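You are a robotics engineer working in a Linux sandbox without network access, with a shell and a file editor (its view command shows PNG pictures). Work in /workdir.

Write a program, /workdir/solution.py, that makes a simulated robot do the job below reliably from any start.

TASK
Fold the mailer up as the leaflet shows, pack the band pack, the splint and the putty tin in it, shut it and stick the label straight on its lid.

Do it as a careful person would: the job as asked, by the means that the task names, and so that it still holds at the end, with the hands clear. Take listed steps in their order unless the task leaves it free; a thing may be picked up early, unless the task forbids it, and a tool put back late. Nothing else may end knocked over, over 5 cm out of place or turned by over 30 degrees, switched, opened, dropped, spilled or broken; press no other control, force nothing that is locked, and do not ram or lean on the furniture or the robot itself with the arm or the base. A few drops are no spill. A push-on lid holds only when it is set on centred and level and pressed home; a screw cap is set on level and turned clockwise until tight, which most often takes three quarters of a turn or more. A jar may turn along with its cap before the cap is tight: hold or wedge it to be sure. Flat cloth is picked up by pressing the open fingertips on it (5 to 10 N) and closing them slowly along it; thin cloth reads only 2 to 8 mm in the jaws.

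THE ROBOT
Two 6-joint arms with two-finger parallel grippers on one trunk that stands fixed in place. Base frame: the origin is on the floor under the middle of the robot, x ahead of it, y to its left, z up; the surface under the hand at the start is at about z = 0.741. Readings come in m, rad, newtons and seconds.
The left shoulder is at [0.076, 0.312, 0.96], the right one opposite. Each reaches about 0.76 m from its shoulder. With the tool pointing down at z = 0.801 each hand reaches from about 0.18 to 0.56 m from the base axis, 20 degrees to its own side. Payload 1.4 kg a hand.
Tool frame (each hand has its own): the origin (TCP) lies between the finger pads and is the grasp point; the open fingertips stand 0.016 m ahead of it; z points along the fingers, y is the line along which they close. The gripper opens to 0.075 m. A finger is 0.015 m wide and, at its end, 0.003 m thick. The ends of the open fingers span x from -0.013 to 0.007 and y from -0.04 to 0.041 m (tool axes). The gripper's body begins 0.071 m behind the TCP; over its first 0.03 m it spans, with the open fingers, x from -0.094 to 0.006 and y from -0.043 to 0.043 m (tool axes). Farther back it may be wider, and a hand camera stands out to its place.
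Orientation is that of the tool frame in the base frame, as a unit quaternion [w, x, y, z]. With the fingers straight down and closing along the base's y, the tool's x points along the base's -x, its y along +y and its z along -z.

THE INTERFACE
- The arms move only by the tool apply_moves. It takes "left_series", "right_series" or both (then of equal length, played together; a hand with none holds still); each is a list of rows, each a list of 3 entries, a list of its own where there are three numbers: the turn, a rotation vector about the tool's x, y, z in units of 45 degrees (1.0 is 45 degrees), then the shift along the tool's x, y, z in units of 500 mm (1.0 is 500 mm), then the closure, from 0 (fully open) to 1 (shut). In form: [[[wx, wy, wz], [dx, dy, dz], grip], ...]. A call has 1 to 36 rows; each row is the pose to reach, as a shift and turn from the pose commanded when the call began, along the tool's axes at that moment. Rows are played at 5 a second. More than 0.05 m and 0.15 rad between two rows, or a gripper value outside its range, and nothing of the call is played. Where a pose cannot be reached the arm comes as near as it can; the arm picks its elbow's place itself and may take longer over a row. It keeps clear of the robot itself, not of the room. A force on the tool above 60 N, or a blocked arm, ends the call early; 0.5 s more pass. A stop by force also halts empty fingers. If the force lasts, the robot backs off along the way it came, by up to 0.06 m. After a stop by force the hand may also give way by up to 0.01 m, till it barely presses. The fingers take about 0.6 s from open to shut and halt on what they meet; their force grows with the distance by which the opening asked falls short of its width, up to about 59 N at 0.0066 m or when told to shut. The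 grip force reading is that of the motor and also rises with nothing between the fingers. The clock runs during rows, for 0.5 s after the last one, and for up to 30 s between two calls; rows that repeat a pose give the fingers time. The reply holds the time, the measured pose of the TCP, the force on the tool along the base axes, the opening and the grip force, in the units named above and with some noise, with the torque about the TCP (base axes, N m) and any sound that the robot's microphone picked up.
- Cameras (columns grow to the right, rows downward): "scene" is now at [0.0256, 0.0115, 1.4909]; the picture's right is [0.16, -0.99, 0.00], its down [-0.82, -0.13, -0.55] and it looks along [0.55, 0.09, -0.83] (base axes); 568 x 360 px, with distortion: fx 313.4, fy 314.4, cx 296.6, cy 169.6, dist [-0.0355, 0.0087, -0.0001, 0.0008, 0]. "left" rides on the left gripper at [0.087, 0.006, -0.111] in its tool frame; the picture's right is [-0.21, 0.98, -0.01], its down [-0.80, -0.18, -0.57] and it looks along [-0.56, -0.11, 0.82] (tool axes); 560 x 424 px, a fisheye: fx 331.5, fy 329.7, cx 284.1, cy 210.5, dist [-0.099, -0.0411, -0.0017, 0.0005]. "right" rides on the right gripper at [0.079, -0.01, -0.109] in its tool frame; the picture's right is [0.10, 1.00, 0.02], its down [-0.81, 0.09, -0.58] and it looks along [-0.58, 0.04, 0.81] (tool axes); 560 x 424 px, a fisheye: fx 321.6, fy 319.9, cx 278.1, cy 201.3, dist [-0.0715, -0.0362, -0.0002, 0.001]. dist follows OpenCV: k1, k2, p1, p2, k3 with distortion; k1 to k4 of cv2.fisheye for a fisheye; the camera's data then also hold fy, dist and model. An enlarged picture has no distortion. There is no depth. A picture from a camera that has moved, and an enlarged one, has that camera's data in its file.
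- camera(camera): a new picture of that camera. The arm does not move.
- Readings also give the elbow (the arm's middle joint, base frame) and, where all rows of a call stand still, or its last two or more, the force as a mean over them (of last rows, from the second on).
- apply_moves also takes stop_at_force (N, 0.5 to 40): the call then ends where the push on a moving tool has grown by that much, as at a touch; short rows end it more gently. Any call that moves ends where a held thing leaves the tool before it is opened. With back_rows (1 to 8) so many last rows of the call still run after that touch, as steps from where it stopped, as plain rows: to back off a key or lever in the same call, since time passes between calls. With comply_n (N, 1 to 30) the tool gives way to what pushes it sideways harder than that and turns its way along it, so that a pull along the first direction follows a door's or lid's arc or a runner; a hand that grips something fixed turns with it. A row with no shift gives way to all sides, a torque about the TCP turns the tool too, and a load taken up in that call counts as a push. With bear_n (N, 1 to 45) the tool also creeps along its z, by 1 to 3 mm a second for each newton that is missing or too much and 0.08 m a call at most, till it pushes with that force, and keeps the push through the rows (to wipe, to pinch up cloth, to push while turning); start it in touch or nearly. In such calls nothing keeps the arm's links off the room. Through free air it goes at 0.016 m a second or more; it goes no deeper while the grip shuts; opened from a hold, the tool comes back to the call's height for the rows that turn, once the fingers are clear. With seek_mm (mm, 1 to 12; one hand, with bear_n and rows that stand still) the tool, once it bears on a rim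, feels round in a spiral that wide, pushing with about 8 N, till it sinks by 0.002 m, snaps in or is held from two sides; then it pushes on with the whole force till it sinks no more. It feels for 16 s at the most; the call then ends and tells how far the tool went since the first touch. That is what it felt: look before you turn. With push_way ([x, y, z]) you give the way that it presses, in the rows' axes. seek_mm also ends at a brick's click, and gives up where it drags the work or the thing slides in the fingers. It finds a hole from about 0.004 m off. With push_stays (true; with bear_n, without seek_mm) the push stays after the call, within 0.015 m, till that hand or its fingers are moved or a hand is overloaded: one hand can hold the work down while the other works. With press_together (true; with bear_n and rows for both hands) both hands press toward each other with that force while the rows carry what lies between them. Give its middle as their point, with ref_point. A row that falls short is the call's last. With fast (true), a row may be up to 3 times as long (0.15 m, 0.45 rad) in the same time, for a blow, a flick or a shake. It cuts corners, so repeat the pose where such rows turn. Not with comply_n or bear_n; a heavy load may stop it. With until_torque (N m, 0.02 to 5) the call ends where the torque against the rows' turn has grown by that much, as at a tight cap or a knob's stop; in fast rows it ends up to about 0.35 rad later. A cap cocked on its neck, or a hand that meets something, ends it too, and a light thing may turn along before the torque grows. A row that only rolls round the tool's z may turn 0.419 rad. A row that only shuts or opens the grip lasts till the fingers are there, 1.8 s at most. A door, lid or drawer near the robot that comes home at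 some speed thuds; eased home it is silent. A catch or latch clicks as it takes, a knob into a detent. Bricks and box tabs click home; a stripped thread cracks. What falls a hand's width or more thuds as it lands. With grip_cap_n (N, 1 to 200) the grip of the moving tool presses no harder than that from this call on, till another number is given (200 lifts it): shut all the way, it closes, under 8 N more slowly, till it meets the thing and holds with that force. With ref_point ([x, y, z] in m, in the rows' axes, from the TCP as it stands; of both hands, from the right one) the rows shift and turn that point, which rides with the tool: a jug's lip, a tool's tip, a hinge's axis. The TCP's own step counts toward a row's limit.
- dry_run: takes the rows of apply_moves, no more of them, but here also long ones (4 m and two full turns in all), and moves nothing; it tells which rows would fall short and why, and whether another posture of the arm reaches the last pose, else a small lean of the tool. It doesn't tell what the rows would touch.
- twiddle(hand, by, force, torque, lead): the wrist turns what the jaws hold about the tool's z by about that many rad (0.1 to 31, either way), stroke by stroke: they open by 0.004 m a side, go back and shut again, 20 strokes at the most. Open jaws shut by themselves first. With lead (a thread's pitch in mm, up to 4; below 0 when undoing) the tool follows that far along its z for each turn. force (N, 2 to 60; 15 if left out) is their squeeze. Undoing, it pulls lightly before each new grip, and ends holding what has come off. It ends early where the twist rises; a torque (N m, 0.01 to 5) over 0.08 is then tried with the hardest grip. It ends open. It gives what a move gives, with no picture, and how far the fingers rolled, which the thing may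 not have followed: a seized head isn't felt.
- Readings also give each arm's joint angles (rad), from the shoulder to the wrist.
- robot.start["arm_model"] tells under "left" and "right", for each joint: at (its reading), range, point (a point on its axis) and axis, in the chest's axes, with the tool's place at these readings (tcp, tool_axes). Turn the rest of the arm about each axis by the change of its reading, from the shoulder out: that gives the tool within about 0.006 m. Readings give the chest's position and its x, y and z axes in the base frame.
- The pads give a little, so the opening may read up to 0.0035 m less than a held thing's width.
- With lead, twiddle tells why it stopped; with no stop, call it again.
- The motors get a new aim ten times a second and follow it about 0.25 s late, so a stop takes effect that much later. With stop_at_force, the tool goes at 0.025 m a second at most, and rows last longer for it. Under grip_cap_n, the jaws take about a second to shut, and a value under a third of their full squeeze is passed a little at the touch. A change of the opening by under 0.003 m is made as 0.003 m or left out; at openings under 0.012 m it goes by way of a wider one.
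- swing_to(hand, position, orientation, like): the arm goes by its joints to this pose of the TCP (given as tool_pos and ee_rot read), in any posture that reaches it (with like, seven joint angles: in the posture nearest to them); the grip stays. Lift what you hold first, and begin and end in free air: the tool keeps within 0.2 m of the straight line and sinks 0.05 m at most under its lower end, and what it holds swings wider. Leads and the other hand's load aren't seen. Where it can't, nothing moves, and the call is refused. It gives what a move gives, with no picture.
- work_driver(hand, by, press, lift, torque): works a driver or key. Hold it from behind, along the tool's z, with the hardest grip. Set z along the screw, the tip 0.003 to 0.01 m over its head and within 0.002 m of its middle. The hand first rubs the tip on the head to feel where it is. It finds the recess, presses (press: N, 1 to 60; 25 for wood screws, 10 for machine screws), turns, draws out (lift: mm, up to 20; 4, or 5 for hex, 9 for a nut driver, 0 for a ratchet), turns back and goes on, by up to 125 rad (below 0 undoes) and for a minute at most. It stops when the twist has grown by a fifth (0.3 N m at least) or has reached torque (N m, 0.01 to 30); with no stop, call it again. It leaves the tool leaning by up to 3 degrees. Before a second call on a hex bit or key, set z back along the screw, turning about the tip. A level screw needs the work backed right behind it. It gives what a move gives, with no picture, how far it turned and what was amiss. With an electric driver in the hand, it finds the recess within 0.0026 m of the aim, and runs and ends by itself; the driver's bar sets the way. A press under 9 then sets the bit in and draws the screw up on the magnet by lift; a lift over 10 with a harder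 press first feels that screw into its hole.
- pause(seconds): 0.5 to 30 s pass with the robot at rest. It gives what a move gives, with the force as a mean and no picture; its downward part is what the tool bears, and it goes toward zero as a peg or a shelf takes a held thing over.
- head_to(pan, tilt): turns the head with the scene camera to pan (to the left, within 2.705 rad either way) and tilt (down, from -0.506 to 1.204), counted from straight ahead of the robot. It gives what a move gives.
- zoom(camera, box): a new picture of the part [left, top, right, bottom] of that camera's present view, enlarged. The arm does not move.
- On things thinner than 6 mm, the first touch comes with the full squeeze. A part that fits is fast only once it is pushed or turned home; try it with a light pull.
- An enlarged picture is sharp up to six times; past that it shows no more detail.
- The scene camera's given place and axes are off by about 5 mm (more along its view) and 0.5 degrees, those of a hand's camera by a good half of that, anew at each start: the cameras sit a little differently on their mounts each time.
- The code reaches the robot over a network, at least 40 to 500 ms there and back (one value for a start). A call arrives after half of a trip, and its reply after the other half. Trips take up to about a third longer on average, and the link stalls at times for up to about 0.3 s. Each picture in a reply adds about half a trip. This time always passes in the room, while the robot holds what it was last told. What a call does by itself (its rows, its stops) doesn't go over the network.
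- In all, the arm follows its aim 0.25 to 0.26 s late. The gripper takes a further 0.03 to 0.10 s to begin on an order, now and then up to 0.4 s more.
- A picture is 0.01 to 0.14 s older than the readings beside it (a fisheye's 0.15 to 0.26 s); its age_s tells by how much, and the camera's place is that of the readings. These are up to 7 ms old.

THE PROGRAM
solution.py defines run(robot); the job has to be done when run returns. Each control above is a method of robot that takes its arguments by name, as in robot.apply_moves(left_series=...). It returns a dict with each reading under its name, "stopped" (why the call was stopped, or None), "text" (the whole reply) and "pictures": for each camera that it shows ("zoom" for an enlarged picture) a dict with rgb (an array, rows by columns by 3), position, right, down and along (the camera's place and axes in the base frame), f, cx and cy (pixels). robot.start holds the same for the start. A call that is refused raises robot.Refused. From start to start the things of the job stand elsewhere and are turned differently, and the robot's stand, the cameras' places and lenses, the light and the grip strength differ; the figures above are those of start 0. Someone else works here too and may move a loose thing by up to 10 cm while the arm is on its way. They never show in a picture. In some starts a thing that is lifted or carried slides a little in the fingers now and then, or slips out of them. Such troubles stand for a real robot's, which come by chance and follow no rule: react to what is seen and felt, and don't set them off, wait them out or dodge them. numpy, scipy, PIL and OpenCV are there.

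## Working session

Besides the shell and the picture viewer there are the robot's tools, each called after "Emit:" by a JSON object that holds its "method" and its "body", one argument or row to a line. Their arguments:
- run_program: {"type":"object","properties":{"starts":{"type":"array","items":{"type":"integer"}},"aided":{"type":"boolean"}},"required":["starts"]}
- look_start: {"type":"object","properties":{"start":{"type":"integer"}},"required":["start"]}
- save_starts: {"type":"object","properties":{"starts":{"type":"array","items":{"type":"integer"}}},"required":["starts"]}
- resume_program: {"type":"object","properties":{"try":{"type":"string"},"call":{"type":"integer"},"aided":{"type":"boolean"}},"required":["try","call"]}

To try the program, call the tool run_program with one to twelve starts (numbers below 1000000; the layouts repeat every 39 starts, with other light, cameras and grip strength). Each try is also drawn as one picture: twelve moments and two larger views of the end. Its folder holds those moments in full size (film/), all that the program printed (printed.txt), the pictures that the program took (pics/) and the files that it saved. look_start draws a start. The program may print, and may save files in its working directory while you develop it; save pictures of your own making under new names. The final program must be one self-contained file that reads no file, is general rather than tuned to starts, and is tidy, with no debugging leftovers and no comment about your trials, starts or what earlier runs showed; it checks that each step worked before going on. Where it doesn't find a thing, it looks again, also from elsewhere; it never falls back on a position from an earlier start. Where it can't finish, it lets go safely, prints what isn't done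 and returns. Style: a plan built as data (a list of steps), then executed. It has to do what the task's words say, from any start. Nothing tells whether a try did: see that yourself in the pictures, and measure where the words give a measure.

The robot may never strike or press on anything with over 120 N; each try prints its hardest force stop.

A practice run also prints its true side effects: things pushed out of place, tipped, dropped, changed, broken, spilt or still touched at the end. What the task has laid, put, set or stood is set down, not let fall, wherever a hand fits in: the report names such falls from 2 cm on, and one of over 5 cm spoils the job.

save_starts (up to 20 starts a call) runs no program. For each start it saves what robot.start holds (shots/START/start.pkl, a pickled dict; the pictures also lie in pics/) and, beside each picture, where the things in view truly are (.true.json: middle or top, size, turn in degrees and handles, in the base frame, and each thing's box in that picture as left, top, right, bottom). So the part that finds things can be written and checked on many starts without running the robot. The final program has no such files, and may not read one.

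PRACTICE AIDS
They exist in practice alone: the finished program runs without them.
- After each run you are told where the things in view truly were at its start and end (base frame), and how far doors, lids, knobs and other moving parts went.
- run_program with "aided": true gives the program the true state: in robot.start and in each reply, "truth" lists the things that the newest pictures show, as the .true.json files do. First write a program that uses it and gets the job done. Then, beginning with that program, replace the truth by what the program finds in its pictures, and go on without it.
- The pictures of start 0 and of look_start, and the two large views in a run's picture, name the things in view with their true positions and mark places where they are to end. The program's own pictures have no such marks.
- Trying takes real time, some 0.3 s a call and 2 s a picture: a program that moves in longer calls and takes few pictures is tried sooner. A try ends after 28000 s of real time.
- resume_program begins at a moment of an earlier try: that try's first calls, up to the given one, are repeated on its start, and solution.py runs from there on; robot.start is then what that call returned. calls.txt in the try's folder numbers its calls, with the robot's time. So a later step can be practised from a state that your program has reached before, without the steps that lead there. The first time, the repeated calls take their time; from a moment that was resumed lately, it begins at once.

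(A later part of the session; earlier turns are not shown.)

```bash
cd /workdir && python3 - <<'EOF'
s=open('src/motion.py').read()
s=s.replace('''            pushed = pushing(room.hand, T, frame[:3, :3] @ stop.force)
            reach''','''            pushed = pushing(room.hand, T, frame[:3, :3] @ stop.force)
            reach''')
s=s.replace('''        gaps = np.minimum(gaps, nearest(np.concatenate([arm, tool], 1), np.concatenate([arm_radii, tool_radii]),
                                        *self.other))
''','''        gaps = np.minimum(gaps, self.from_other(T, closure))
''')
s=s.replace('''    def clearance(self, T, closure, touching=False):''','''    def from_other(self, T, closure):
        (arm, arm_radii), (tool, tool_radii) = arm_balls(self.hand, solve_arm(self.hand, T)[0]), gripper_balls(T, closure)
        return nearest(np.concatenate([arm, tool], 1), np.concatenate([arm_radii, tool_radii]), *self.other)

    def clearance(self, T, closure, touching=False):''')
s=s.replace('''        q, _ = solve_arm(self.hand, T)
        (arm, arm_radii), (tool, tool_radii) = arm_balls(self.hand, q), gripper_balls(T, closure)
''','''        arm, arm_radii = arm_balls(self.hand, solve_arm(self.hand, T)[0])
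''').replace("(tool[:, 1], 0.16))","(apply(T, [0.086, 0, -0.122]), 0.16))")
s=s.replace('''        gaps = room.clearance(T[kept], stop.closure, touching=True) if len(kept) else np.zeros(0)
''','''        gaps = room.clearance(T[kept], stop.closure, touching=True) if len(kept) else np.zeros(0)
        if np.any(stop.force) and len(kept):
            gaps = np.minimum(gaps, room.from_other(pushed[kept], stop.closure))
''')
s=s.replace("* (1e3 if stop.closure == 1 else 1)","")
open('src/motion.py','w').write(s)

s=open('src/work.py').read()
a=s.index('class Bench');b=s.index('def on_panel')
s=s[:a]+'''@dataclass
class Stroke:
    """Stops with the tool poses chosen for them."""

    hand: str
    stops: list
    poses: np.ndarray

    def __getitem__(self, part):
        return Stroke(self.hand, self.stops[part], self.poses[part])


class Bench:
    """The robot together with what is known of the things on the table."""

    def __init__(self, rig):
        self.rig, self.arms = rig, rig.arms
        self.mailer = None
        self.angles = {name: 0.0 for name in PANELS}
        self.things = {}
        self.holds = {}
        self.random = np.random.default_rng(0)

    def room(self, hand, angles=None, without=(), other=None):
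        """The room for a hand, with the other arm where it is, or at the given poses and closure."""
        points = [apply(self.mailer, raised_points({**self.angles, **(angles or {})}, without))]
        points += [cloud for name, cloud in self.things.items() if name not in without]
        arm = self.arms[OTHER[hand]]
        return Room(hand, self.mailer[2, 3], np.vstack(points),
                    whole_arm(arm.hand, *(other or ([arm.at, arm.aim], arm.closure))))

    def plan(self, hand, *choices, alone=True):
        """The best of several lists of stops, as a stroke. Alone: the other arm will be out of the way."""
        found, trouble = [], None
        for stops in choices:
            other = (PARKED[OTHER[hand]], 1.0) if alone else None
            try:
                found.append((*plan_stroke(self.mailer, stops, (self.room(hand, stop.angles, stop.without, other)
                                                                for stop in stops)), stops))
            except Trouble as error:
                trouble = error
        if not found:
            raise trouble
        poses, _, stops = min(found, key=lambda entry: entry[1])
        return Stroke(hand, stops, poses)

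    def travel(self, hand, goal, closure=1.0):
        """Takes a hand through free air to a pose."""
        self.let_go(hand)
        arm = self.arms[hand]
        joints = self.room(hand).route(arm.aim, goal, min(closure, arm.closure), self.random)
        if not self.rig.follow(hand, joints, closure):
            raise Trouble(f"the {hand} hand was stopped on its way")

    def begin(self, stroke):
        """Travels to a stroke's first stop and gives the rest of it."""
        self.travel(stroke.hand, stroke.poses[0], stroke.stops[0].closure)
        return stroke[1:]

    def pushed(self, stroke, extra=0.0):
        return [pushing(stroke.hand, T, self.mailer[:3, :3] @ (stop.force + extra * unit(stop.force)))
                for stop, T in zip(stroke.stops, stroke.poses)]

    def play(self, stroke, extra=0.0, **options):
        """Plays a stroke; a hand that holds the mailer braces against its push."""
        paths = {stroke.hand: [(T, stop.closure) for stop, T in zip(stroke.stops, self.pushed(stroke, extra))]}
        for hand, (T, force) in self.holds.items():
            paths[hand] = [pushing(hand, T, force - self.mailer[:3, :3] @ (BRACE * stop.force)) for stop in stroke.stops]
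        if not self.rig.move(paths, [stop.speed for stop in stroke.stops], **options):
            raise Trouble(f"the {stroke.hand} hand was stopped in its stroke")

    def short_of(self, stroke):
        return apply(stroke.poses[-1], TIP) - apply(self.arms[stroke.hand].at, TIP)

    def settle(self, stroke, most=4.0, repeats=3):
        """At a stroke's last stop, pushes harder or softer (by so many newtons at most) till the tips are there."""
        force, extra = self.mailer[:3, :3] @ stroke.stops[-1].force, 0.0
        for _ in range(repeats):
            lag = self.short_of(stroke) @ unit(force)
            if abs(lag) > MM:
                extra = np.clip(extra + 220 * lag, -np.linalg.norm(force), most)
                self.play(stroke[-1:], extra)

    def tip(self, hand):
        """Where the fingertips are in the mailer's frame, in mm."""
        return apply(inverse(self.mailer) @ self.arms[hand].at, TIP) / MM

    def hold(self, spots, *strokes, press=22):
        """Pins the mailer down at one of the spots with the shut tips of the hand that these strokes leave free."""
        hand, stops = OTHER[strokes[0].hand], [stop for stroke in strokes for stop in stroke.stops]
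        poses = np.vstack([[*stroke.poses, *self.pushed(stroke)] for stroke in strokes])
        room = self.room(hand, other=(poses, min(stop.closure for stop in stops)))
        room.points = np.vstack([room.points] + [apply(self.mailer, raised_points({**self.angles, **stop.angles}))
                                                 for stop in stops])
        room.points = room.points[np.unique((room.points / 0.01).round(), axis=0, return_index=True)[1]]
        like = near(2, (-0.4 * SIDE[hand], 0.2, -1), 60)
        stop = either([touch((*spot, 3), EZ, like, force=-press * EZ) for spot in spots])
        T = plan_stroke(self.mailer, [stop], [room])[0][0]
        self.travel(hand, pose(None, 0.02 * EZ) @ T)
        force = stop.force * min(1, 0.165 / gap(T, pushing(hand, T, stop.force))[0])
        for share in (1, 0.8, 0.6):
            if self.rig.move({hand: [T, pushing(hand, T, -5 * EZ), pushing(hand, T, force * share)]}, [0.07, 0.1, 0.17]):
                self.holds[hand] = T, force * share
                return
        raise Trouble(f"the {hand} hand cannot hold the mailer down")

    def let_go(self, hand):
        if self.holds.pop(hand, None):
            T = self.arms[hand].at
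            self.rig.move({hand: [T, pose(None, 0.025 * EZ) @ T]}, 0.2)

    def step_back(self):
        """Takes both hands out of the head camera's way."""
        for hand in sorted(HANDS, key=lambda hand: hand in self.holds):
            if gap(self.arms[hand].aim, PARKED[hand])[0] > 0.01:
                self.travel(hand, PARKED[hand])


'''+s[b:]
s=s.replace('''PARKED =''','''BRACE = np.array([0.45, 0.45, 0])
PARKED =''').replace("np.concatenate([ways, ways + 10])","1e3 * np.concatenate([ways, ways + 10])")
open('src/work.py','w').write(s)
EOF
cat > src/fold.py <<'EOF'


# ---------------------------------------------------------------- strokes that fold

FLAPS = tuple(PANELS)[1:]
SCOOP = closure_for(36)


def prising(hinge, out, radius, top, push):
    """Stops that raise a flat flap: a finger lands beside its edge, pushes on it and takes it up by friction."""
    hinge, crease = np.array([*hinge, 0.0]), np.cross(out, EZ)
    tilts = np.tile(np.arange(-42, 43, 7), 2)
    # The pad stands almost upright, and its lower corner leads: else it is a ramp that rides over the card.
    turns = (rot(np.outer(np.sign(tilts), EZ) * -6 * DEG) @ rot(-crease * 6 * DEG) @ rot(np.outer(tilts, out) * DEG)
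             @ np.repeat([axes(-EZ, crease), axes(-EZ, -crease)], len(tilts) // 2, 0))

    def stop(angle, reach, push=0.0, up=0.0, height=0.0, speed=0.08):
        return touch(hinge + rot(crease * angle * DEG) @ out * reach + EZ * height, EZ, lambda _: (tilts / 40) ** 2,
                     out, turns, closure=0, force=up * EZ - push * rot(crease * 0.8 * angle * DEG) @ out,
                     without=FLAPS, speed=speed, grasps=1e3 * np.arange(len(turns)))

    return ([stop(0, radius + 8, height=18), stop(0, radius + 8), stop(0, radius + 8, 0, -4),
             stop(0, radius + 1, 7.5, -4.5, speed=0.035), stop(0, radius + 1, push, -2, speed=0.04),
             stop(0, radius + 1, push, 0, speed=0.02)]
            + [stop(a, radius + 1, push, min(2, a / 4), speed=0.01 + a / 2000) for a in np.linspace(0, top, 6)[1:]]
            + [stop(top - 8, radius + 2, speed=0.15), stop(top - 15, radius + 18)])


def crease_push(panel, angles, radius, length=200):
    """About the force that holds a panel at its angle, at a distance (mm) from a crease of some length."""
    return folded(angles)[panel][:3, 2] * (0.45 + 0.006 * angles[panel]) * length / radius


def shovel_turns(way, spread=(-20, -10, 0, 10, 20), slopes=(27, 33)):
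    """Orientations in which the lower finger is a flat wedge that points along a level way."""
    return np.array([axes(heading * math.cos(slope * DEG) - EZ * math.sin(slope * DEG), side * np.cross(heading, EZ))
                     for heading in rot(np.outer(spread, EZ) * DEG) @ unit(way) for slope in slopes for side in (1, -1)])


def eased(stops):
    """The same stops backwards, with the push fading out."""
    return [replace(stop, force=np.array(stop.force) * share)
            for stop, share in zip(stops[::-1], np.linspace(0.7, 0, len(stops)))]


def back_lifting(hand):
    """Stops that slide the lower of the open fingers under a wing, up to its crease, and lift lid and back wall."""
    s = SIDE[hand]
    more = dict(closure=0, without=("lid", f"{hand} wing"))
    entry = [touch((s * x, 192, z), EZ, near(2, (-s, 0, 0), 50), -EZ, shovel_turns((-s, 0.2, 0)),
                   force=-s * push * EX, speed=0.05, **more)
             for x, z, push in ((162, 22, 0), (158, 1, 0), (120, 1, 0), (101, 1, 1.5))]

    def stop(angle, x=98):
        angles = {"back": angle, "lid": 5 + angle / 20}
        place, across = folded(angles)["lid"], rot(EX * min(angle, 100) * DEG) @ EZ
        return touch(apply(place, np.array([s * x, 192, 0]) * MM) / MM, -place[:3, 2],
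                     both(near(2, (-s, 0.1, -0.4), 36), near(1, across, 50, True)), -across,
                     angles=angles, force=crease_push("back", angles, 130), **more)

    lift = [stop(angle) for angle in (10, 22, 36, 52, 70, 88, 102, 118)]
    return entry + lift + eased([stop(52, 170)] + lift[3:-1])


def back_pressing(x, now, over):
    """Stops that bend the standing back wall far over with shut fingers, so that it springs back upright."""
    def stop(angle, off=0):
        angles = {"back": angle, "lid": 2}
        return behind("lid", x, 134, angles, near(2, (-np.sign(x), 0, -1), 75), off, speed=0.05,
                      force=crease_push("back", angles, 72) * np.clip((angle - now) / 50, 0, 1))

    way = [stop(now, 25)] + [stop(angle) for angle in np.linspace(now, over, 6)]
    return way + eased([stop(88, 25)] + [stop(angle) for angle in np.linspace(88, over, 5)[:-1]])


def tipping(hand, angles):
    """Stops that push the standing lid back, so that the mailer's front comes off the table."""
    place = folded(angles)["lid"]
    like = near(2, (-0.5 * SIDE[hand], 1, -0.6), 45)
    return [touch(apply(place, np.array([SIDE[hand] * 10, 228, off]) * MM) / MM, place[:3, 2], like, speed=0.04,
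                  without=FLAPS) for off in (30, -52, 30)]


def front_turning(x, now, over):
    """Stops that put a finger behind the front wall, or under it if it lies flat, and bend it far over."""
    more = dict(closure=SCOOP, without=("front",), speed=0.05)

    def like(lean, spread):
        upright = rot(EX * lean * DEG)
        return both(near(1, upright @ EY, spread, True), near(2, upright @ (-0.5 * np.sign(x), 0, -1), 40))

    def stop(angle, off=0):
        place = folded({"front": angle})["front"]
        return touch(apply(place, np.array([x, -108, -off]) * MM) / MM, -place[:3, 2], like(48 - angle / 5, 25), -EY,
                     angles={"front": angle},
                     force=crease_push("front", {"front": angle}, 46) * np.clip((angle - now) / 50, 0, 1), **more)

    if now < 40:
        entry = [touch((x, y, z), EZ, like(46, 14), -EY, **more) for y, z in ((-146, 22), (-140, 2), (-106, 2))]
    else:
        entry = [stop(now, off) for off in (20, 12, 6)]
    way = [stop(angle) for angle in np.linspace(max(now, 30), over, 7)]
    return entry + way + eased([stop(88, 20)] + [stop(angle) for angle in np.linspace(88, over, 5)[:-1]])


def ear_turning(ear, angles, over):
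    """Stops that swing an ear far into the box with shut fingers."""
    hand, wall, _ = ear.split()
    now = angles[ear]

    def stop(angle, off=0):
        then = {**angles, ear: angle}
        return behind(ear, SIDE[hand] * 141, 98 if wall == "back" else -98, then, near(2, (-SIDE[hand], 0.2, -1.2), 60),
                      off, force=crease_push(ear, then, 41, 57) * np.clip((angle - now) / 50, 0, 1), speed=0.05)

    way = [stop(now, 16)] + [stop(angle) for angle in np.linspace(now, over, 7)]
    return way + eased([stop(75, 20)] + [stop(angle) for angle in np.linspace(75, over, 5)[:-1]])


def side_angles(hand, outer, rolled):
    return {f"{hand} outer": outer, f"{hand} top": rolled / 2, f"{hand} inner": rolled / 2}


def side_lifting(hand, y):
    """Stops that slip a finger under the raised end of a side wall and stand the wall up."""
    s, inner = SIDE[hand], f"{hand} inner"
    more = dict(closure=SCOOP, without=(inner,), speed=0.06)

    def like(lean, spread):
        upright = rot(s * EY * lean * DEG)
        return both(near(1, upright @ EX, spread, True), near(2, -upright @ EZ, 40))

    def stop(outer, rolled, off=0):
        angles = side_angles(hand, outer, rolled)
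        place = folded(angles)[inner]
        return touch(apply(place, np.array([s * 214, y, -off]) * MM) / MM, -place[:3, 2], like(55 - outer / 4, 25),
                     s * EX, angles=angles, force=place[:3, 2] * (0.6 + rolled / 90), **more)

    entry = [touch((s * x, y, z), EZ, like(52, 14), s * EX, **more) for x, z in ((250, 24), (244, 1), (216, 1))]
    way = [stop(*pair) for pair in ((8, 20), (28, 22), (50, 26), (70, 32), (88, 45), (90, 80))]
    return entry + way + eased([stop(42, 32, 22), stop(46, 34), stop(60, 40), stop(74, 46), stop(88, 55)])


def side_rolling(hand, y, angles):
    """Stops that roll the inner wall over with one finger, the other outside the outer wall, and nip them together."""
    s, inner = SIDE[hand], f"{hand} inner"
    now = angles[f"{hand} outer"], angles[f"{hand} top"] + angles[inner]

    def stop(outer, rolled, off=0):
        then = side_angles(hand, outer, rolled)
        place = folded(then)[inner]
        point = apply(place, np.array([s * 214, y, -off]) * MM) / MM
        upright = rot(s * EY * np.interp(outer + rolled, (60, 170), (50, 0)) * DEG)
        like = both(near(1, upright @ EX, np.interp(rolled, (60, 110), (28, 11)), True), near(2, -upright @ EZ, 40))
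        opening = np.interp(rolled, (90, 110), (62, 106 - s * point[0] + (180 - rolled) / 12))
        push = place[:3, 2] * np.clip((outer + rolled - sum(now)) / 40, 0, 2.2) * ((1, 1, 1) if rolled < 100 else EZ)
        return touch(point, -place[:3, 2], like, -s * EX, angles=then, force=push, closure=closure_for(opening),
                     without=(*then, f"{hand} front ear", f"{hand} back ear"), speed=0.04)

    way = np.linspace(now, (90, max(70, now[1] + 15)), 4)
    return [stop(*now, 20)] + [stop(*pair) for pair in way] + [stop(90, rolled) for rolled in (95, 115, 135, 155, 176)]


# ---------------------------------------------------------------- steps that fold

def prise(bench, hand, hinge, out, radius, top, spots, attempt):
    stroke = bench.plan(hand, prising(hinge, out, radius, top, min(11 + 1.5 * attempt, 15)))
    bench.hold(spots, stroke, press=25)
    for _ in range(2):
        bench.play(bench.begin(stroke)[:-2])
        caught = np.linalg.norm(bench.short_of(stroke[:-2])) < 0.018
        if caught:
            bench.rig.wait(3)
        bench.play(stroke[-2:])
        if caught:
            return


def bend_over(bench, stroke, dwell=8):
    """Plays a stroke, staying a while before its last five stops, so that the crease takes the bend."""
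    bench.play(stroke[:-5])
    bench.settle(stroke[:-5])
    bench.rig.wait(dwell)
    bench.play(stroke[-5:])
    bench.angles.update(stroke.stops[-1].angles)


def raise_back(bench, attempt):
    hand, angles = "left", bench.angles
    s = SIDE[hand]
    if angles["back"] > 40:
        stroke = bench.plan(hand, *(back_pressing(s * x, angles["back"], 149) for x in (10, 40)))
        bench.hold([(-s * 120, -15), (-s * 135, -15)], stroke)
        bend_over(bench, bench.begin(stroke))
    elif angles[f"{hand} wing"] > 8:
        stroke = bench.plan(hand, back_lifting(hand))
        bench.hold([(-s * 20, -20), (-s * 45, -28)], stroke, press=25)
        bend_over(bench, bench.begin(stroke), 5)
    else:
        prise(bench, hand, (s * 92.2, 192), s * EX, 53.5, 38, [(-s * 45, 195), (-s * 45, 175)], attempt)


def raise_front(bench, attempt):
    hand, now = "left", bench.angles["front"]
    s = SIDE[hand]
    stroke = bench.plan(hand, front_turning(s * 32, now, 149))
    spots = [(-s * x, 22) for x in (20, 40, 60, 75)]
    if now < 10:
        tip = bench.begin(bench.plan(OTHER[hand], tipping(OTHER[hand], bench.angles)))
        bench.play(tip[:1])
        bench.play(bench.begin(stroke)[:2])
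        bench.play(tip[1:])
        bench.hold(spots, stroke)
        bend_over(bench, stroke[3:])
    else:
        bench.hold(spots, stroke)
        bend_over(bench, bench.begin(stroke))


def fold_ear(bench, attempt, ear):
    hand = ear.split()[0]
    stroke = bench.plan(hand, ear_turning(ear, bench.angles, 142))
    bench.hold([(-SIDE[hand] * x, 0) for x in (30, 55, 75)], stroke, press=14)
    bend_over(bench, bench.begin(stroke), 5)


def roll_side(bench, attempt, hand):
    s, angles = SIDE[hand], bench.angles
    spots = [(-s * x, 0) for x in (25, 50)]
    if angles[f"{hand} outer"] > 25:
        stroke = bench.plan(hand, *(side_rolling(hand, y, angles) for y in (-20, 0, 20)))
        bench.hold(spots, stroke, press=18)
        bench.play(bench.begin(stroke))
        bench.rig.grip(hand, 1, grip_cap_n=15)
        bench.rig.wait(2)
        bench.rig.grip(hand, closure_for(24), grip_cap_n=200)
        bench.angles.update(side_angles(hand, 90, 180))
        bench.rig.move({hand: [pose(None, 0.07 * EZ) @ bench.arms[hand].aim]})
    elif angles[f"{hand} top"] + angles[f"{hand} inner"] > 8:
        stroke = bench.plan(hand, *(side_lifting(hand, y) for y in (-15, 15)))
        bench.hold(spots, stroke, press=18)
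        bend_over(bench, bench.begin(stroke), 5)
    else:
        prise(bench, hand, (s * 170, 0), s * EX, 63.7, 52, spots, attempt)
EOF
python3 - <<'EOF'
s=open('/workdir/exp/dev.py').read()
s=s[:s.index('def parts(')]+s[s.index('def peek('):]
s=s.replace("b.angles=dict(TRUE_ANGLES)","b.angles.update(TRUE_ANGLES)")
s+='''
_hold=Bench.hold
def _held(self,spots,*a,**k):
    _hold(self,spots,*a,**k);h=OTHER[a[0].hand];A=self.arms[h]
    state(self,f"held z{(inverse(self.mailer)@A.at)[:3,2]*9}",h)
Bench.hold=_held
_play=Bench.play
VERB=[0];SHOTS=[0]
def _played(self,st,*a,**k):
    n=len(st.stops);step=VERB[0] or n
    for i in range(0,n,step):
        p=st[i:i+step];_play(self,p,*a,**k)
        if SHOTS[0] and not a: self.rig.reply['truth']=shot(self).get('truth',[])
        state(self,f"  {i+len(p.stops)}/{n} lag{self.mailer[:3,:3].T@self.short_of(p)*1000}"+(' x%.1f'%a[0] if a else ''),st.hand)
Bench.play=_played
_plan=Bench.plan
def _planned(self,*a,**k):
    t=time.process_time();s=_plan(self,*a,**k);show(self,s.poses[::2]);return s
Bench.plan=_planned
def look(b,tag='',**fake):
    b.step_back();log(f'LOOK {tag} [{b.rig.reply["time_s"]:.0f}s]',tstr(shot(b,(0,20,40),125)))
    if FAKE: b.angles.update({k.replace('_',' '):v for k,v in fake.items()})
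    else: sync(b)
'''
open('/workdir/exp/dev.py','w').write(s)
s=open('/workdir/tools/fake.py').read()
s=s.replace("S.FAKE=True","""S.FAKE=True
S.Bench.short_of=lambda b,s:np.zeros(3)
_lg=S.Bench.let_go
def lg(b,h):
    if h in b.holds: b.rig.move({h:[b.holds[h][0]]},0.2)
    _lg(b,h)
S.Bench.let_go=lg""")
open('/workdir/tools/fake.py','w').write(s)
EOF
cat > exp/e19.py <<'EOF'
def run(robot):
    b=stored_bench(robot);A=b.angles
    for f in (dict(left_wing=15),dict(back=62),dict(back=88)):
        if A['back']<80: raise_back(b,0);look(b,'back',**f)
    if A['front']<80: raise_front(b,0);look(b,'front',front=88)
    for e in ('left back ear','left front ear','right back ear','right front ear'):
        if A[e]<60: fold_ear(b,0,e);look(b,e,**{e:80})
    if not FAKE: return
    for h in HANDS:
        for f in (side_angles(h,0,15),side_angles(h,47,35),side_angles(h,90,180)):
            roll_side(b,0,h);look(b,h,**f)
EOF
sh f.sh e19 12; sh f.sh e19 0 | tail -3
```

```text
   plan z+0+4-8 x+1-8-4; z+0+4-8 x+1-8-4; z+0+4-8 x+1-8-4; z+0+4-8 x+1-8-4; z+0+4-8 x+1-8-4; z+0+4-8 x+1-8-4; z+0+4-8 x+1-8-4;
   plan z+7+4-4 x+5-8+0; z+6+4-5 x+5-8+0; z+7+4-4 x+4-8-2; z+8+2-4 x-1-7-6; z+8+0-4 x-3-4-7; z+8+0-4 x-4+0-8; z+8+0-4 x-4+0-8; z+8+0-4 x-4-2-8; z+8+2-4 x-3-3-8;
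   plan z+8+2-4 x+3-8+2; z+8+0-4 x+1-9+2; z+6-2-6 x-1-9+2; z+6-2-6 x-1-9+2; z+6-2-6 x-1-9+2; z+5+0-7 x+0-9+0;
   plan z-2+6-6 x-9-1+2; z+2+6-6 x-9+1-2; z+3+6-6 x-8+1-3; z+4+4-7 x-8+1-4; z+4+4-7 x-8+1-4; z+4+4-7 x-8+1-4; z+4+4-7 x-8+1-4; z+4+4-7 x-8+1-4;
   plan z-4+7-4 x-8-4+0; z-4+7-4 x-8-4+0;
   plan z+3-2-8 x+8+0+3; z+5-2-7 x+8+1+5; z+6+2-6 x+7-1+6; z+6+3-6 x+7-1+6; z+4+4-6 x+8-1+4; z+6+2-6 x+7-1+6; z+6+2-6 x+7-1+6;
   plan z+6+3-6 x+6+1+6; z+6+2-6 x+6+2+6; z+6+2-6 x+6+2+6; z+6+0-6 x+6+2+6; z+6+0-6 x+6+2+6; z+6+0-6 x+6+2+6; z+6+0-6 x+6+2+6;
   plan z-6+2-6 x+1-8-3; z-6+2-6 x-1-9-2; z-6+2-6 x-4-8+2; z-6+3-6 x-7-5+3; z-6+3-6 x-7-3+4; z-6+2-6 x-6-3+6; z-6+2-6 x-6-3+6;
   plan z-6+4-5 x+6+2-6; z-6+4-5 x+6+2-6; z-7+2-5 x+5-1-7; z-7+0-5 x+5-2-7; z-7+2-5 x+4-4-7; z-7+2-5 x+4-4-7; z-7+2-5 x+4-4-7;
   plan z+1+0-9 x+0-9+0; z+1+0-9 x+0-9+0; z+1+0-9 x+0-9+0; z+1+0-9 x+0-9+0; z+1+0-9 x+0-9+0; z+1+0-9 x+0-9+0; z+1+0-9 x+0-9+0;
   plan z+7+0-5 x+0-9+0; z+7+2-5 x+1-9-2; z+6+2-6 x+1-9-2; z+5+2-7 x+1-9-2; z+4+4-6 x+1-8-4; z+6+3-6 x+1-8-3; z+6+2-6 x+1-9-2;
   plan z+5+0-7 x+0-9+0; z+3+2-8 x+0-9-2; z+0+4-8 x+0-8-4; z+0+4-8 x+0-8-4; z+0+4-8 x+0-8-4;
   plan z-1+1-9 x-1-9-1; z-1+1-9 x-1-9-1; z-1+1-9 x-1-9-1; z-1+1-9 x-1-9-1; z-1+1-9 x-1-9-1; z-1+1-9 x-1-9-1; z-1+1-9 x-1-9-1;
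   plan z-7+0-5 x+0-9+0; z-7+0-5 x+0-9+0; z-6+0-6 x+0-9+0; z-6+2-6 x-1-9-2; z-6+3-6 x-1-8-3; z-6+3-6 x-1-8-3; z-6+0-6 x+0-9+0;
   plan z-5+0-7 x+0-9+0; z-3+2-8 x+0-9-2; z-2+3-8 x+0-8-3; z+0+4-8 x+0-8-4; z+0+4-8 x+0-8-4;
 cpu 8.22864842414856
  File "/workdir/solution.py", line 550, in plan_stroke
    raise Trouble(f"the {room.hand} hand has {lack} at stop {len(trail)} of its stroke")
solution.Trouble: the left hand has no room at stop 1 of its stroke
```

```bash
cd /workdir && sh f.sh e19 25 | tail -3 | cut -c1-150; grep LOOK tmp/log.txt | cut -c1-30; sh f.sh e19 0 >/dev/null;  grep LOOK tmp/log.txt | cut -c1-30
```

```text
  File "/workdir/solution.py", line 550, in plan_stroke
    raise Trouble(f"the {room.hand} hand has {lack} at stop {len(trail)} of its stroke")
solution.Trouble: the left hand has no reach at stop 0 of its stroke
LOOK back [34s] M[447, 78, 742
LOOK back [30s] M[407, -7, 742
LOOK back [68s] M[407, -7, 742
LOOK back [102s] M[407, -7, 74
```

Emit:
{"method": "run_program", "body": {
  "starts": [12],
  "aided": true
}}

```text
start 12: the program crashed; ended at 140 s after 42 calls; force stops 0; side effects: none; picture: runs/043_start12/film.png
truly, at the start (base frame, m): mailer middle [0.45, 0.119, 0.736], turned -84.0 degrees; band pack middle [0.473, -0.23, 0.743], turned -16.0 degrees; mailer inside top [0.454, 0.119, 0.737], turned -84.0 degrees; splint middle [0.573, 0.466, 0.744], turned 74.0 degrees; putty tin middle [0.482, 0.424, 0.743], turned 27.0 degrees; label middle [0.66, -0.149, 0.809], turned -109.0 degrees; mailer right front ear middle [0.372, -0.017, 0.736], turned to -0.0 degrees (shut 90.0, open 0.0); mailer right wall top middle [0.468, -0.05, 0.736], turned to 0.0 degrees (shut 90.0, open 0.0); mailer right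 inner wall middle [0.472, -0.084, 0.736], turned to 0.0 degrees (shut 90.0, open 0.0); mailer right outer wall middle [0.464, -0.015, 0.736], turned to 0.0 degrees (shut 90.0, open 0.0); mailer front wall middle [0.358, 0.109, 0.736], turned to 0.0 degrees (shut 90.0, open 0.0); mailer right back ear middle [0.555, 0.002, 0.736], turned to 0.0 degrees (shut 90.0, open 0.0); mailer back wall middle [0.543, 0.129, 0.736], turned to -0.0 degrees (shut 90.0, open 0.0); mailer left front ear middle [0.346, 0.236, 0.736], turned to -0.0 degrees (shut 90.0, open 0.0); mailer left inner wall middle [0.429, 0.322, 0.736], turned to 0.0 degrees (shut 90.0, open 0.0); mailer right lid wing middle [0.647, 0.024, 0.736], turned to 0.0 degrees (shut 90.0, open 0.0)
truly, at the end (base frame, m): mailer middle [0.466, 0.122, 0.736], turned -88.0 degrees; band pack middle [0.473, -0.23, 0.743], turned -16.0 degrees; mailer inside top [0.47, 0.122, 0.737], turned -88.0 degrees; splint middle [0.573, 0.466, 0.744], turned 74.0 degrees; putty tin middle [0.482, 0.424, 0.743], turned 27.0 degrees; label middle [0.66, -0.149, 0.809], turned -109.0 degrees; mailer front wall middle [0.374, 0.118, 0.736], turned to 0.0 degrees (shut 90.0, open 0.0); mailer left front ear middle [0.369, 0.245, 0.736], turned to 0.0 degrees (shut 90.0, open 0.0); mailer lid middle [0.568, 0.126, 0.852], turned to 0.3 degrees (shut 90.0, open 0.0); mailer tuck flap middle [0.597, 0.127, 0.935], turned to 0.0 degrees (shut 90.0, open 0.0); mailer right lid wing middle [0.573, 0.011, 0.853], turned to 0.0 degrees (shut 90.0, open 0.0); mailer right front ear middle [0.38, -0.01, 0.736], turned to 1.3 degrees (shut 90.0, open 0.0); mailer left outer wall middle [0.461, 0.256, 0.736], turned to 0.0 degrees (shut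 90.0, open 0.0); mailer back wall middle [0.538, 0.125, 0.766], turned to 70.7 degrees (shut 90.0, open 0.0); mailer left lid wing middle [0.558, 0.24, 0.854], turned to 13.7 degrees (shut 90.0, open 0.0); mailer left wall top middle [0.459, 0.291, 0.736], turned to -0.0 degrees (shut 90.0, open 0.0)
truly, parts that move: mailer right front ear turns from 90 (shut) to 0 (open) degrees: -0 at the start, -0 to 1.4 on the way, 1.3 at the end; mailer right wall top turns from 90 (shut) to 0 (open) degrees: 0 at the start, 0 to 0.3 on the way, 0.3 at the end; mailer right inner wall turns from 90 (shut) to 0 (open) degrees: 0 at the start, 0 to 0 on the way, -0 at the end; mailer right outer wall turns from 90 (shut) to 0 (open) degrees: 0 at the start, 0 to 0.1 on the way, -0 at the end; mailer front wall turns from 90 (shut) to 0 (open) degrees: 0 at the start, 0 to 0 on the way, 0 at the end; mailer right back ear turns from 90 (shut) to 0 (open) degrees: 0 at the start, -23.1 to 0 on the way, -10.2 at the end; mailer back wall turns from 90 (shut) to 0 (open) degrees: -0 at the start, -0 to 145.9 on the way, 70.7 at the end; mailer left front ear turns from 90 (shut) to 0 (open) degrees: -0 at the start, -0 to -0 on the way, 0 at the end
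Traceback (most recent call last):
  File "solution.py", line 1213, in run
    if A['front']<80: raise_front(b,0);look(b,'front',front=88)
                      ~~~~~~~~~~~^^^^^
  File "solution.py", line 1084, in raise_front
    bench.hold(spots, stroke)
    ~~~~~~~~~~^^^^^^^^^^^^^^^
  File "solution.py", line 1189, in _held
    _hold(self,spots,*a,**k);h=OTHER[a[0].hand];A=self.arms[h]
    ~~~~~^^^^^^^^^^^^^^^^^^^
  File "solution.py", line 817, in hold
    self.travel(hand, pose(None, 0.02 * EZ) @ T)
    ~~~~~~~~~~~^^^^^^^^^^^^^^^^^^^^^^^^^^^^^^^^^
  File "solution.py", line 771, in travel
    raise Trouble(f"the {hand} hand was stopped on its way")
<run_path>.Trouble: the right hand was stopped on its way
```

```bash
cd /workdir && W=170 sh l.sh 3 0.7 | grep -v plan
```

```text
[6s] held z[-3 5 -7]: r tip[46 169 -4] F[-0 1 14] o0  M[450, 119, 736] -84 t0 | 
[18s]   10/10 lag[1 3 11]: l tip[-98 193 31] F[-9 -0 0] o75  M[450, 119, 736] -84 t0 | Lw=25
[23s]   2/2 lag[1 -1 -0]: l tip[-120 197 36] F[0 1 -0] o75  M[450, 119, 736] -84 t0 | Lw=9
LOOK back [34s] M[450, 119, 736] -84 t0 | Lw~9
[42s] held z[-0 6 -7]: r tip[21 -31 -7] F[0 1 23] o0  M[450, 119, 736] -84 t0 | Lw~9
[55s]   11/11 lag[11 -4 10]: l tip[-109 -40 104] F[-2 3 -0] o75  M[450, 119, 736] -84 t0 | B=116 Lw=26 lid=6
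[56s]   1/1 lag[9 -3 6] x-0.3: l tip[-107 -41 108] F[-4 4 -1] o75  M[450, 119, 736] -84 t0 | B=117 Lw=23 lid=6
[66s]   5/5 lag[1 0 2]: l tip[-158 103 115] F[-1 2 -1] o75  M[450, 119, 736] -84 t0 | B=63 Lw=14 lid~6
LOOK back [77s] M[450, 119, 736] -84 t0 | B~63 Lw=14
[85s] held z[-5 2 -8]: r tip[139 -25 -3] F[-0 -1 21] o0  M[450, 118, 736] -84 t0 | B=62 Lw~14
[94s]   6/6 lag[3 -9 -8]: l tip[-43 10 51] F[-2 6 5] o0  M[450, 118, 736] -84 t0 | B=140 Lbe=-5 Lw=14 Rbe=-6 lid=5
[96s]   1/1 lag[4 -5 -4] x2.5: l tip[-44 7 47] F[-0 4 7] o0  M[450, 118, 736] -84 t0 | B=142 Lbe=-12 Lw=14 Rbe=-12 lid=6
[97s]   1/1 lag[4 -4 -1] x3.8: l tip[-44 6 45] F[-0 3 8] o0  M[450, 118, 736] -84 t0 | B=144 Lbe=-16 Lw=14 Rbe=-16 lid=8
[98s]   1/1 lag[4 -2 0] x4.0: l tip[-44 4 43] F[-1 2 7] o0  M[450, 118, 736] -84 t0 | B=145 Lbe=-20 Lw=14 Rbe=-20 lid=8
[111s]   5/5 lag[-1 0 -0]: l tip[-39 98 74] F[0 -7 -1] o0  M[450, 118, 736] -84 t0 | B=86 Lbe=-10 Lw=14 Rbe=-10
LOOK back [120s] M[450, 119, 736] -84 t0 | B~86 Lbe=-10 Lw=14 Rbe~-10
[128s]   1/1 lag[-0 1 -1]: r tip[10 118 166] F[2 -3 0] o0  M[450, 119, 736] -84 t1 | B=71 Lbe=-10 Lw=14 Rbe=-10
[134s]   2/2 lag[1 1 1]: l tip[-34 -93 16] F[-1 -1 0] o36  M[466, 122, 736] -88 t0 | B=71 Lbe~-10 Lw=14 Rbe=-10
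[138s]   1/1 lag[1 0 1]: r tip[9 37 168] F[-1 1 -2] o0  M[466, 122, 736] -88 t0 | B=71 Lbe~-10 Lw=14 Rbe~-10
   >> [139s]  right hand out of reach, approached as far as the arm can: row 2 (row 2: the arm would meet the other arm; short by 0.006 m and 0.087 rad)
```

View /workdir/tmp/m.jpg

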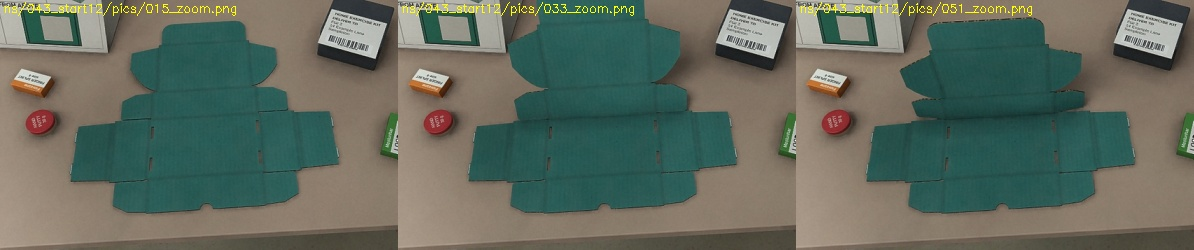

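```bash
cd /workdir && cat > exp/e20.py <<'EOF'
def run(robot):
    import pickle,re
    rng=np.random.default_rng(int(robot.start['left_tool_pos'][0]*1e4));S={h:read_pose(robot.start,h) for h in HANDS};out=[]
    ok=TURNS[TURNS[:,2,2]<-0.3]
    while len(out)<260:
        p=np.array([rng.uniform(.3,.55),rng.uniform(-.1,.1),rng.uniform(.68,.9)]);m=HANDS[rng.integers(2)];f=OTHER[m]
        F=pose(ok[rng.integers(len(ok))],p)
        if solve_arm(f,F)[1]<.1 or F[1,2]*SIDE[f]<-.4: continue
        d=unit(rng.normal(0,1,3)*[1,.6,.5]+[0,-SIDE[m],.2]);M=pose(ok[rng.integers(len(ok))],p+rng.normal(0,.05,3)+np.outer(np.arange(.5,-.1,-.005),d))
        g=Room(m,0,np.zeros((0,3)),whole_arm(f,F,1)).from_other(M,1);k=np.argmax(g<.07)
        if k==0 or k+36>len(M) or solve_arm(m,M[k:k+36])[1].min()<.1 or M[0,1,2]*SIDE[m]<-.4: continue
        M=M[k:k+36]
        if min(apply(M,[-.044,0,-.166])[:,0].min(),apply(F,[-.044,0,-.166])[0])<.24: continue
        c={h:float(rng.integers(2)) for h in HANDS}
        def rows(h,Ts): return [[(rotvec(T[:3,:3])/(45*DEG)).tolist(),(T[:3,3]/.5).tolist(),c[h]] for T in inverse(S[h])@Ts]
        try: r=robot.dry_run(**{m+'_series':rows(m,M),f+'_series':rows(f,np.array([F]*36))})
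        except robot.Refused as e: log(e);continue
        out.append((m,M,F,c,r['text']))
    pickle.dump(out,open('dry.pkl','wb'))
    for o in out[:4]: log(o[-1][:600])
EOF
sh b.sh e20
```

```text
(no output)
```

Emit:
{"method": "run_program", "body": {
  "starts": [12],
  "aided": true
}}

```text
start 12: the program ran to its end; ended at 68 s after 260 calls; force stops 0; side effects: none; picture: runs/044_start12/film.png
truly, at the start (base frame, m): mailer middle [0.45, 0.119, 0.736], turned -84.0 degrees; band pack middle [0.473, -0.23, 0.743], turned -16.0 degrees; mailer inside top [0.454, 0.119, 0.737], turned -84.0 degrees; splint middle [0.573, 0.466, 0.744], turned 74.0 degrees; putty tin middle [0.482, 0.424, 0.743], turned 27.0 degrees; label middle [0.66, -0.149, 0.809], turned -109.0 degrees; mailer right front ear middle [0.372, -0.017, 0.736], turned to -0.0 degrees (shut 90.0, open 0.0); mailer right wall top middle [0.468, -0.05, 0.736], turned to 0.0 degrees (shut 90.0, open 0.0); mailer right inner wall middle [0.472, -0.084, 0.736], turned to 0.0 degrees (shut 90.0, open 0.0); mailer right outer wall middle [0.464, -0.015, 0.736], turned to 0.0 degrees (shut 90.0, open 0.0); mailer front wall middle [0.358, 0.109, 0.736], turned to 0.0 degrees (shut 90.0, open 0.0); mailer right back ear middle [0.555, 0.002, 0.736], turned to 0.0 degrees (shut 90.0, open 0.0); mailer back wall middle [0.543, 0.129, 0.736], turned to -0.0 degrees (shut 90.0, open 0.0); mailer left front ear middle [0.346, 0.236, 0.736], turned to -0.0 degrees (shut 90.0, open 0.0); mailer left inner wall middle [0.429, 0.322, 0.736], turned to 0.0 degrees (shut 90.0, open 0.0); mailer right lid wing middle [0.647, 0.024, 0.736], turned to 0.0 degrees (shut 90.0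, open 0.0)
truly, at the end (base frame, m): mailer middle [0.45, 0.119, 0.736], turned -84.0 degrees; band pack middle [0.473, -0.23, 0.743], turned -16.0 degrees; mailer inside top [0.454, 0.119, 0.737], turned -84.0 degrees; splint middle [0.573, 0.466, 0.744], turned 74.0 degrees; putty tin middle [0.482, 0.424, 0.743], turned 27.0 degrees; label middle [0.66, -0.149, 0.809], turned -109.0 degrees; mailer right front ear middle [0.372, -0.017, 0.736], turned to -0.0 degrees (shut 90.0, open 0.0); mailer right wall top middle [0.468, -0.05, 0.736], turned to 0.0 degrees (shut 90.0, open 0.0); mailer right inner wall middle [0.472, -0.084, 0.736], turned to 0.0 degrees (shut 90.0, open 0.0); mailer right outer wall middle [0.464, -0.015, 0.736], turned to 0.0 degrees (shut 90.0, open 0.0); mailer front wall middle [0.358, 0.109, 0.736], turned to 0.0 degrees (shut 90.0, open 0.0); mailer right back ear middle [0.555, 0.002, 0.736], turned to 0.0 degrees (shut 90.0, open 0.0); mailer back wall middle [0.543, 0.129, 0.736], turned to -0.0 degrees (shut 90.0, open 0.0); mailer left front ear middle [0.346, 0.236, 0.736], turned to -0.0 degrees (shut 90.0, open 0.0); mailer left inner wall middle [0.429, 0.322, 0.736], turned to 0.0 degrees (shut 90.0, open 0.0); mailer right lid wing middle [0.647, 0.024, 0.736], turned to 0.0 degrees (shut 90.0, open 0.0)
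truly, parts that move: mailer right front ear turns from 90 (shut) to 0 (open) degrees: -0 at the start, -0 to -0 on the way, -0 at the end; mailer right wall top turns from 90 (shut) to 0 (open) degrees: 0 at the start, 0 to 0 on the way, 0 at the end; mailer right inner wall turns from 90 (shut) to 0 (open) degrees: 0 at the start, 0 to 0 on the way, 0 at the end; mailer right outer wall turns from 90 (shut) to 0 (open) degrees: 0 at the start, 0 to 0 on the way, 0 at the end; mailer front wall turns from 90 (shut) to 0 (open) degrees: 0 at the start, 0 to 0 on the way, 0 at the end; mailer right back ear turns from 90 (shut) to 0 (open) degrees: 0 at the start, 0 to 0 on the way, 0 at the end; mailer back wall turns from 90 (shut) to 0 (open) degrees: -0 at the start, -0 to -0 on the way, -0 at the end; mailer left front ear turns from 90 (shut) to 0 (open) degrees: -0 at the start, -0 to -0 on the way, -0 at the end
```

```bash
cd /workdir && W=600 sh l.sh 3 0.7
```

```text
left hand would fall short: row 35, 36 (row 35: the arm would meet the other arm; short by 0.007 m and 0.0 rad; another posture of the arm reaches the last pose)
right hand would fall short: row 35, 36 (row 35: the arm would meet the other arm; short by 0.006 m and 0.0 rad; another posture of the arm reaches the last pose)
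left hand would fall short: row 24, 25, 26, 27, 28, 29, 30, 31, 32, 33, 34, 35, 36 (row 24: the arm would meet the other arm; short by 0.006 m and 0.0 rad; another posture of the arm reaches the last pose)
left hand would fall short: row 30, 31, 32, 33, 34, 35, 36 (row 30: the arm would meet the other arm; short by 0.003 m and 0.0 rad; another posture of the arm reaches the last pose)ls: cannot access 'runs/044_start12/pics/*zoom.png': No such file or directory
```

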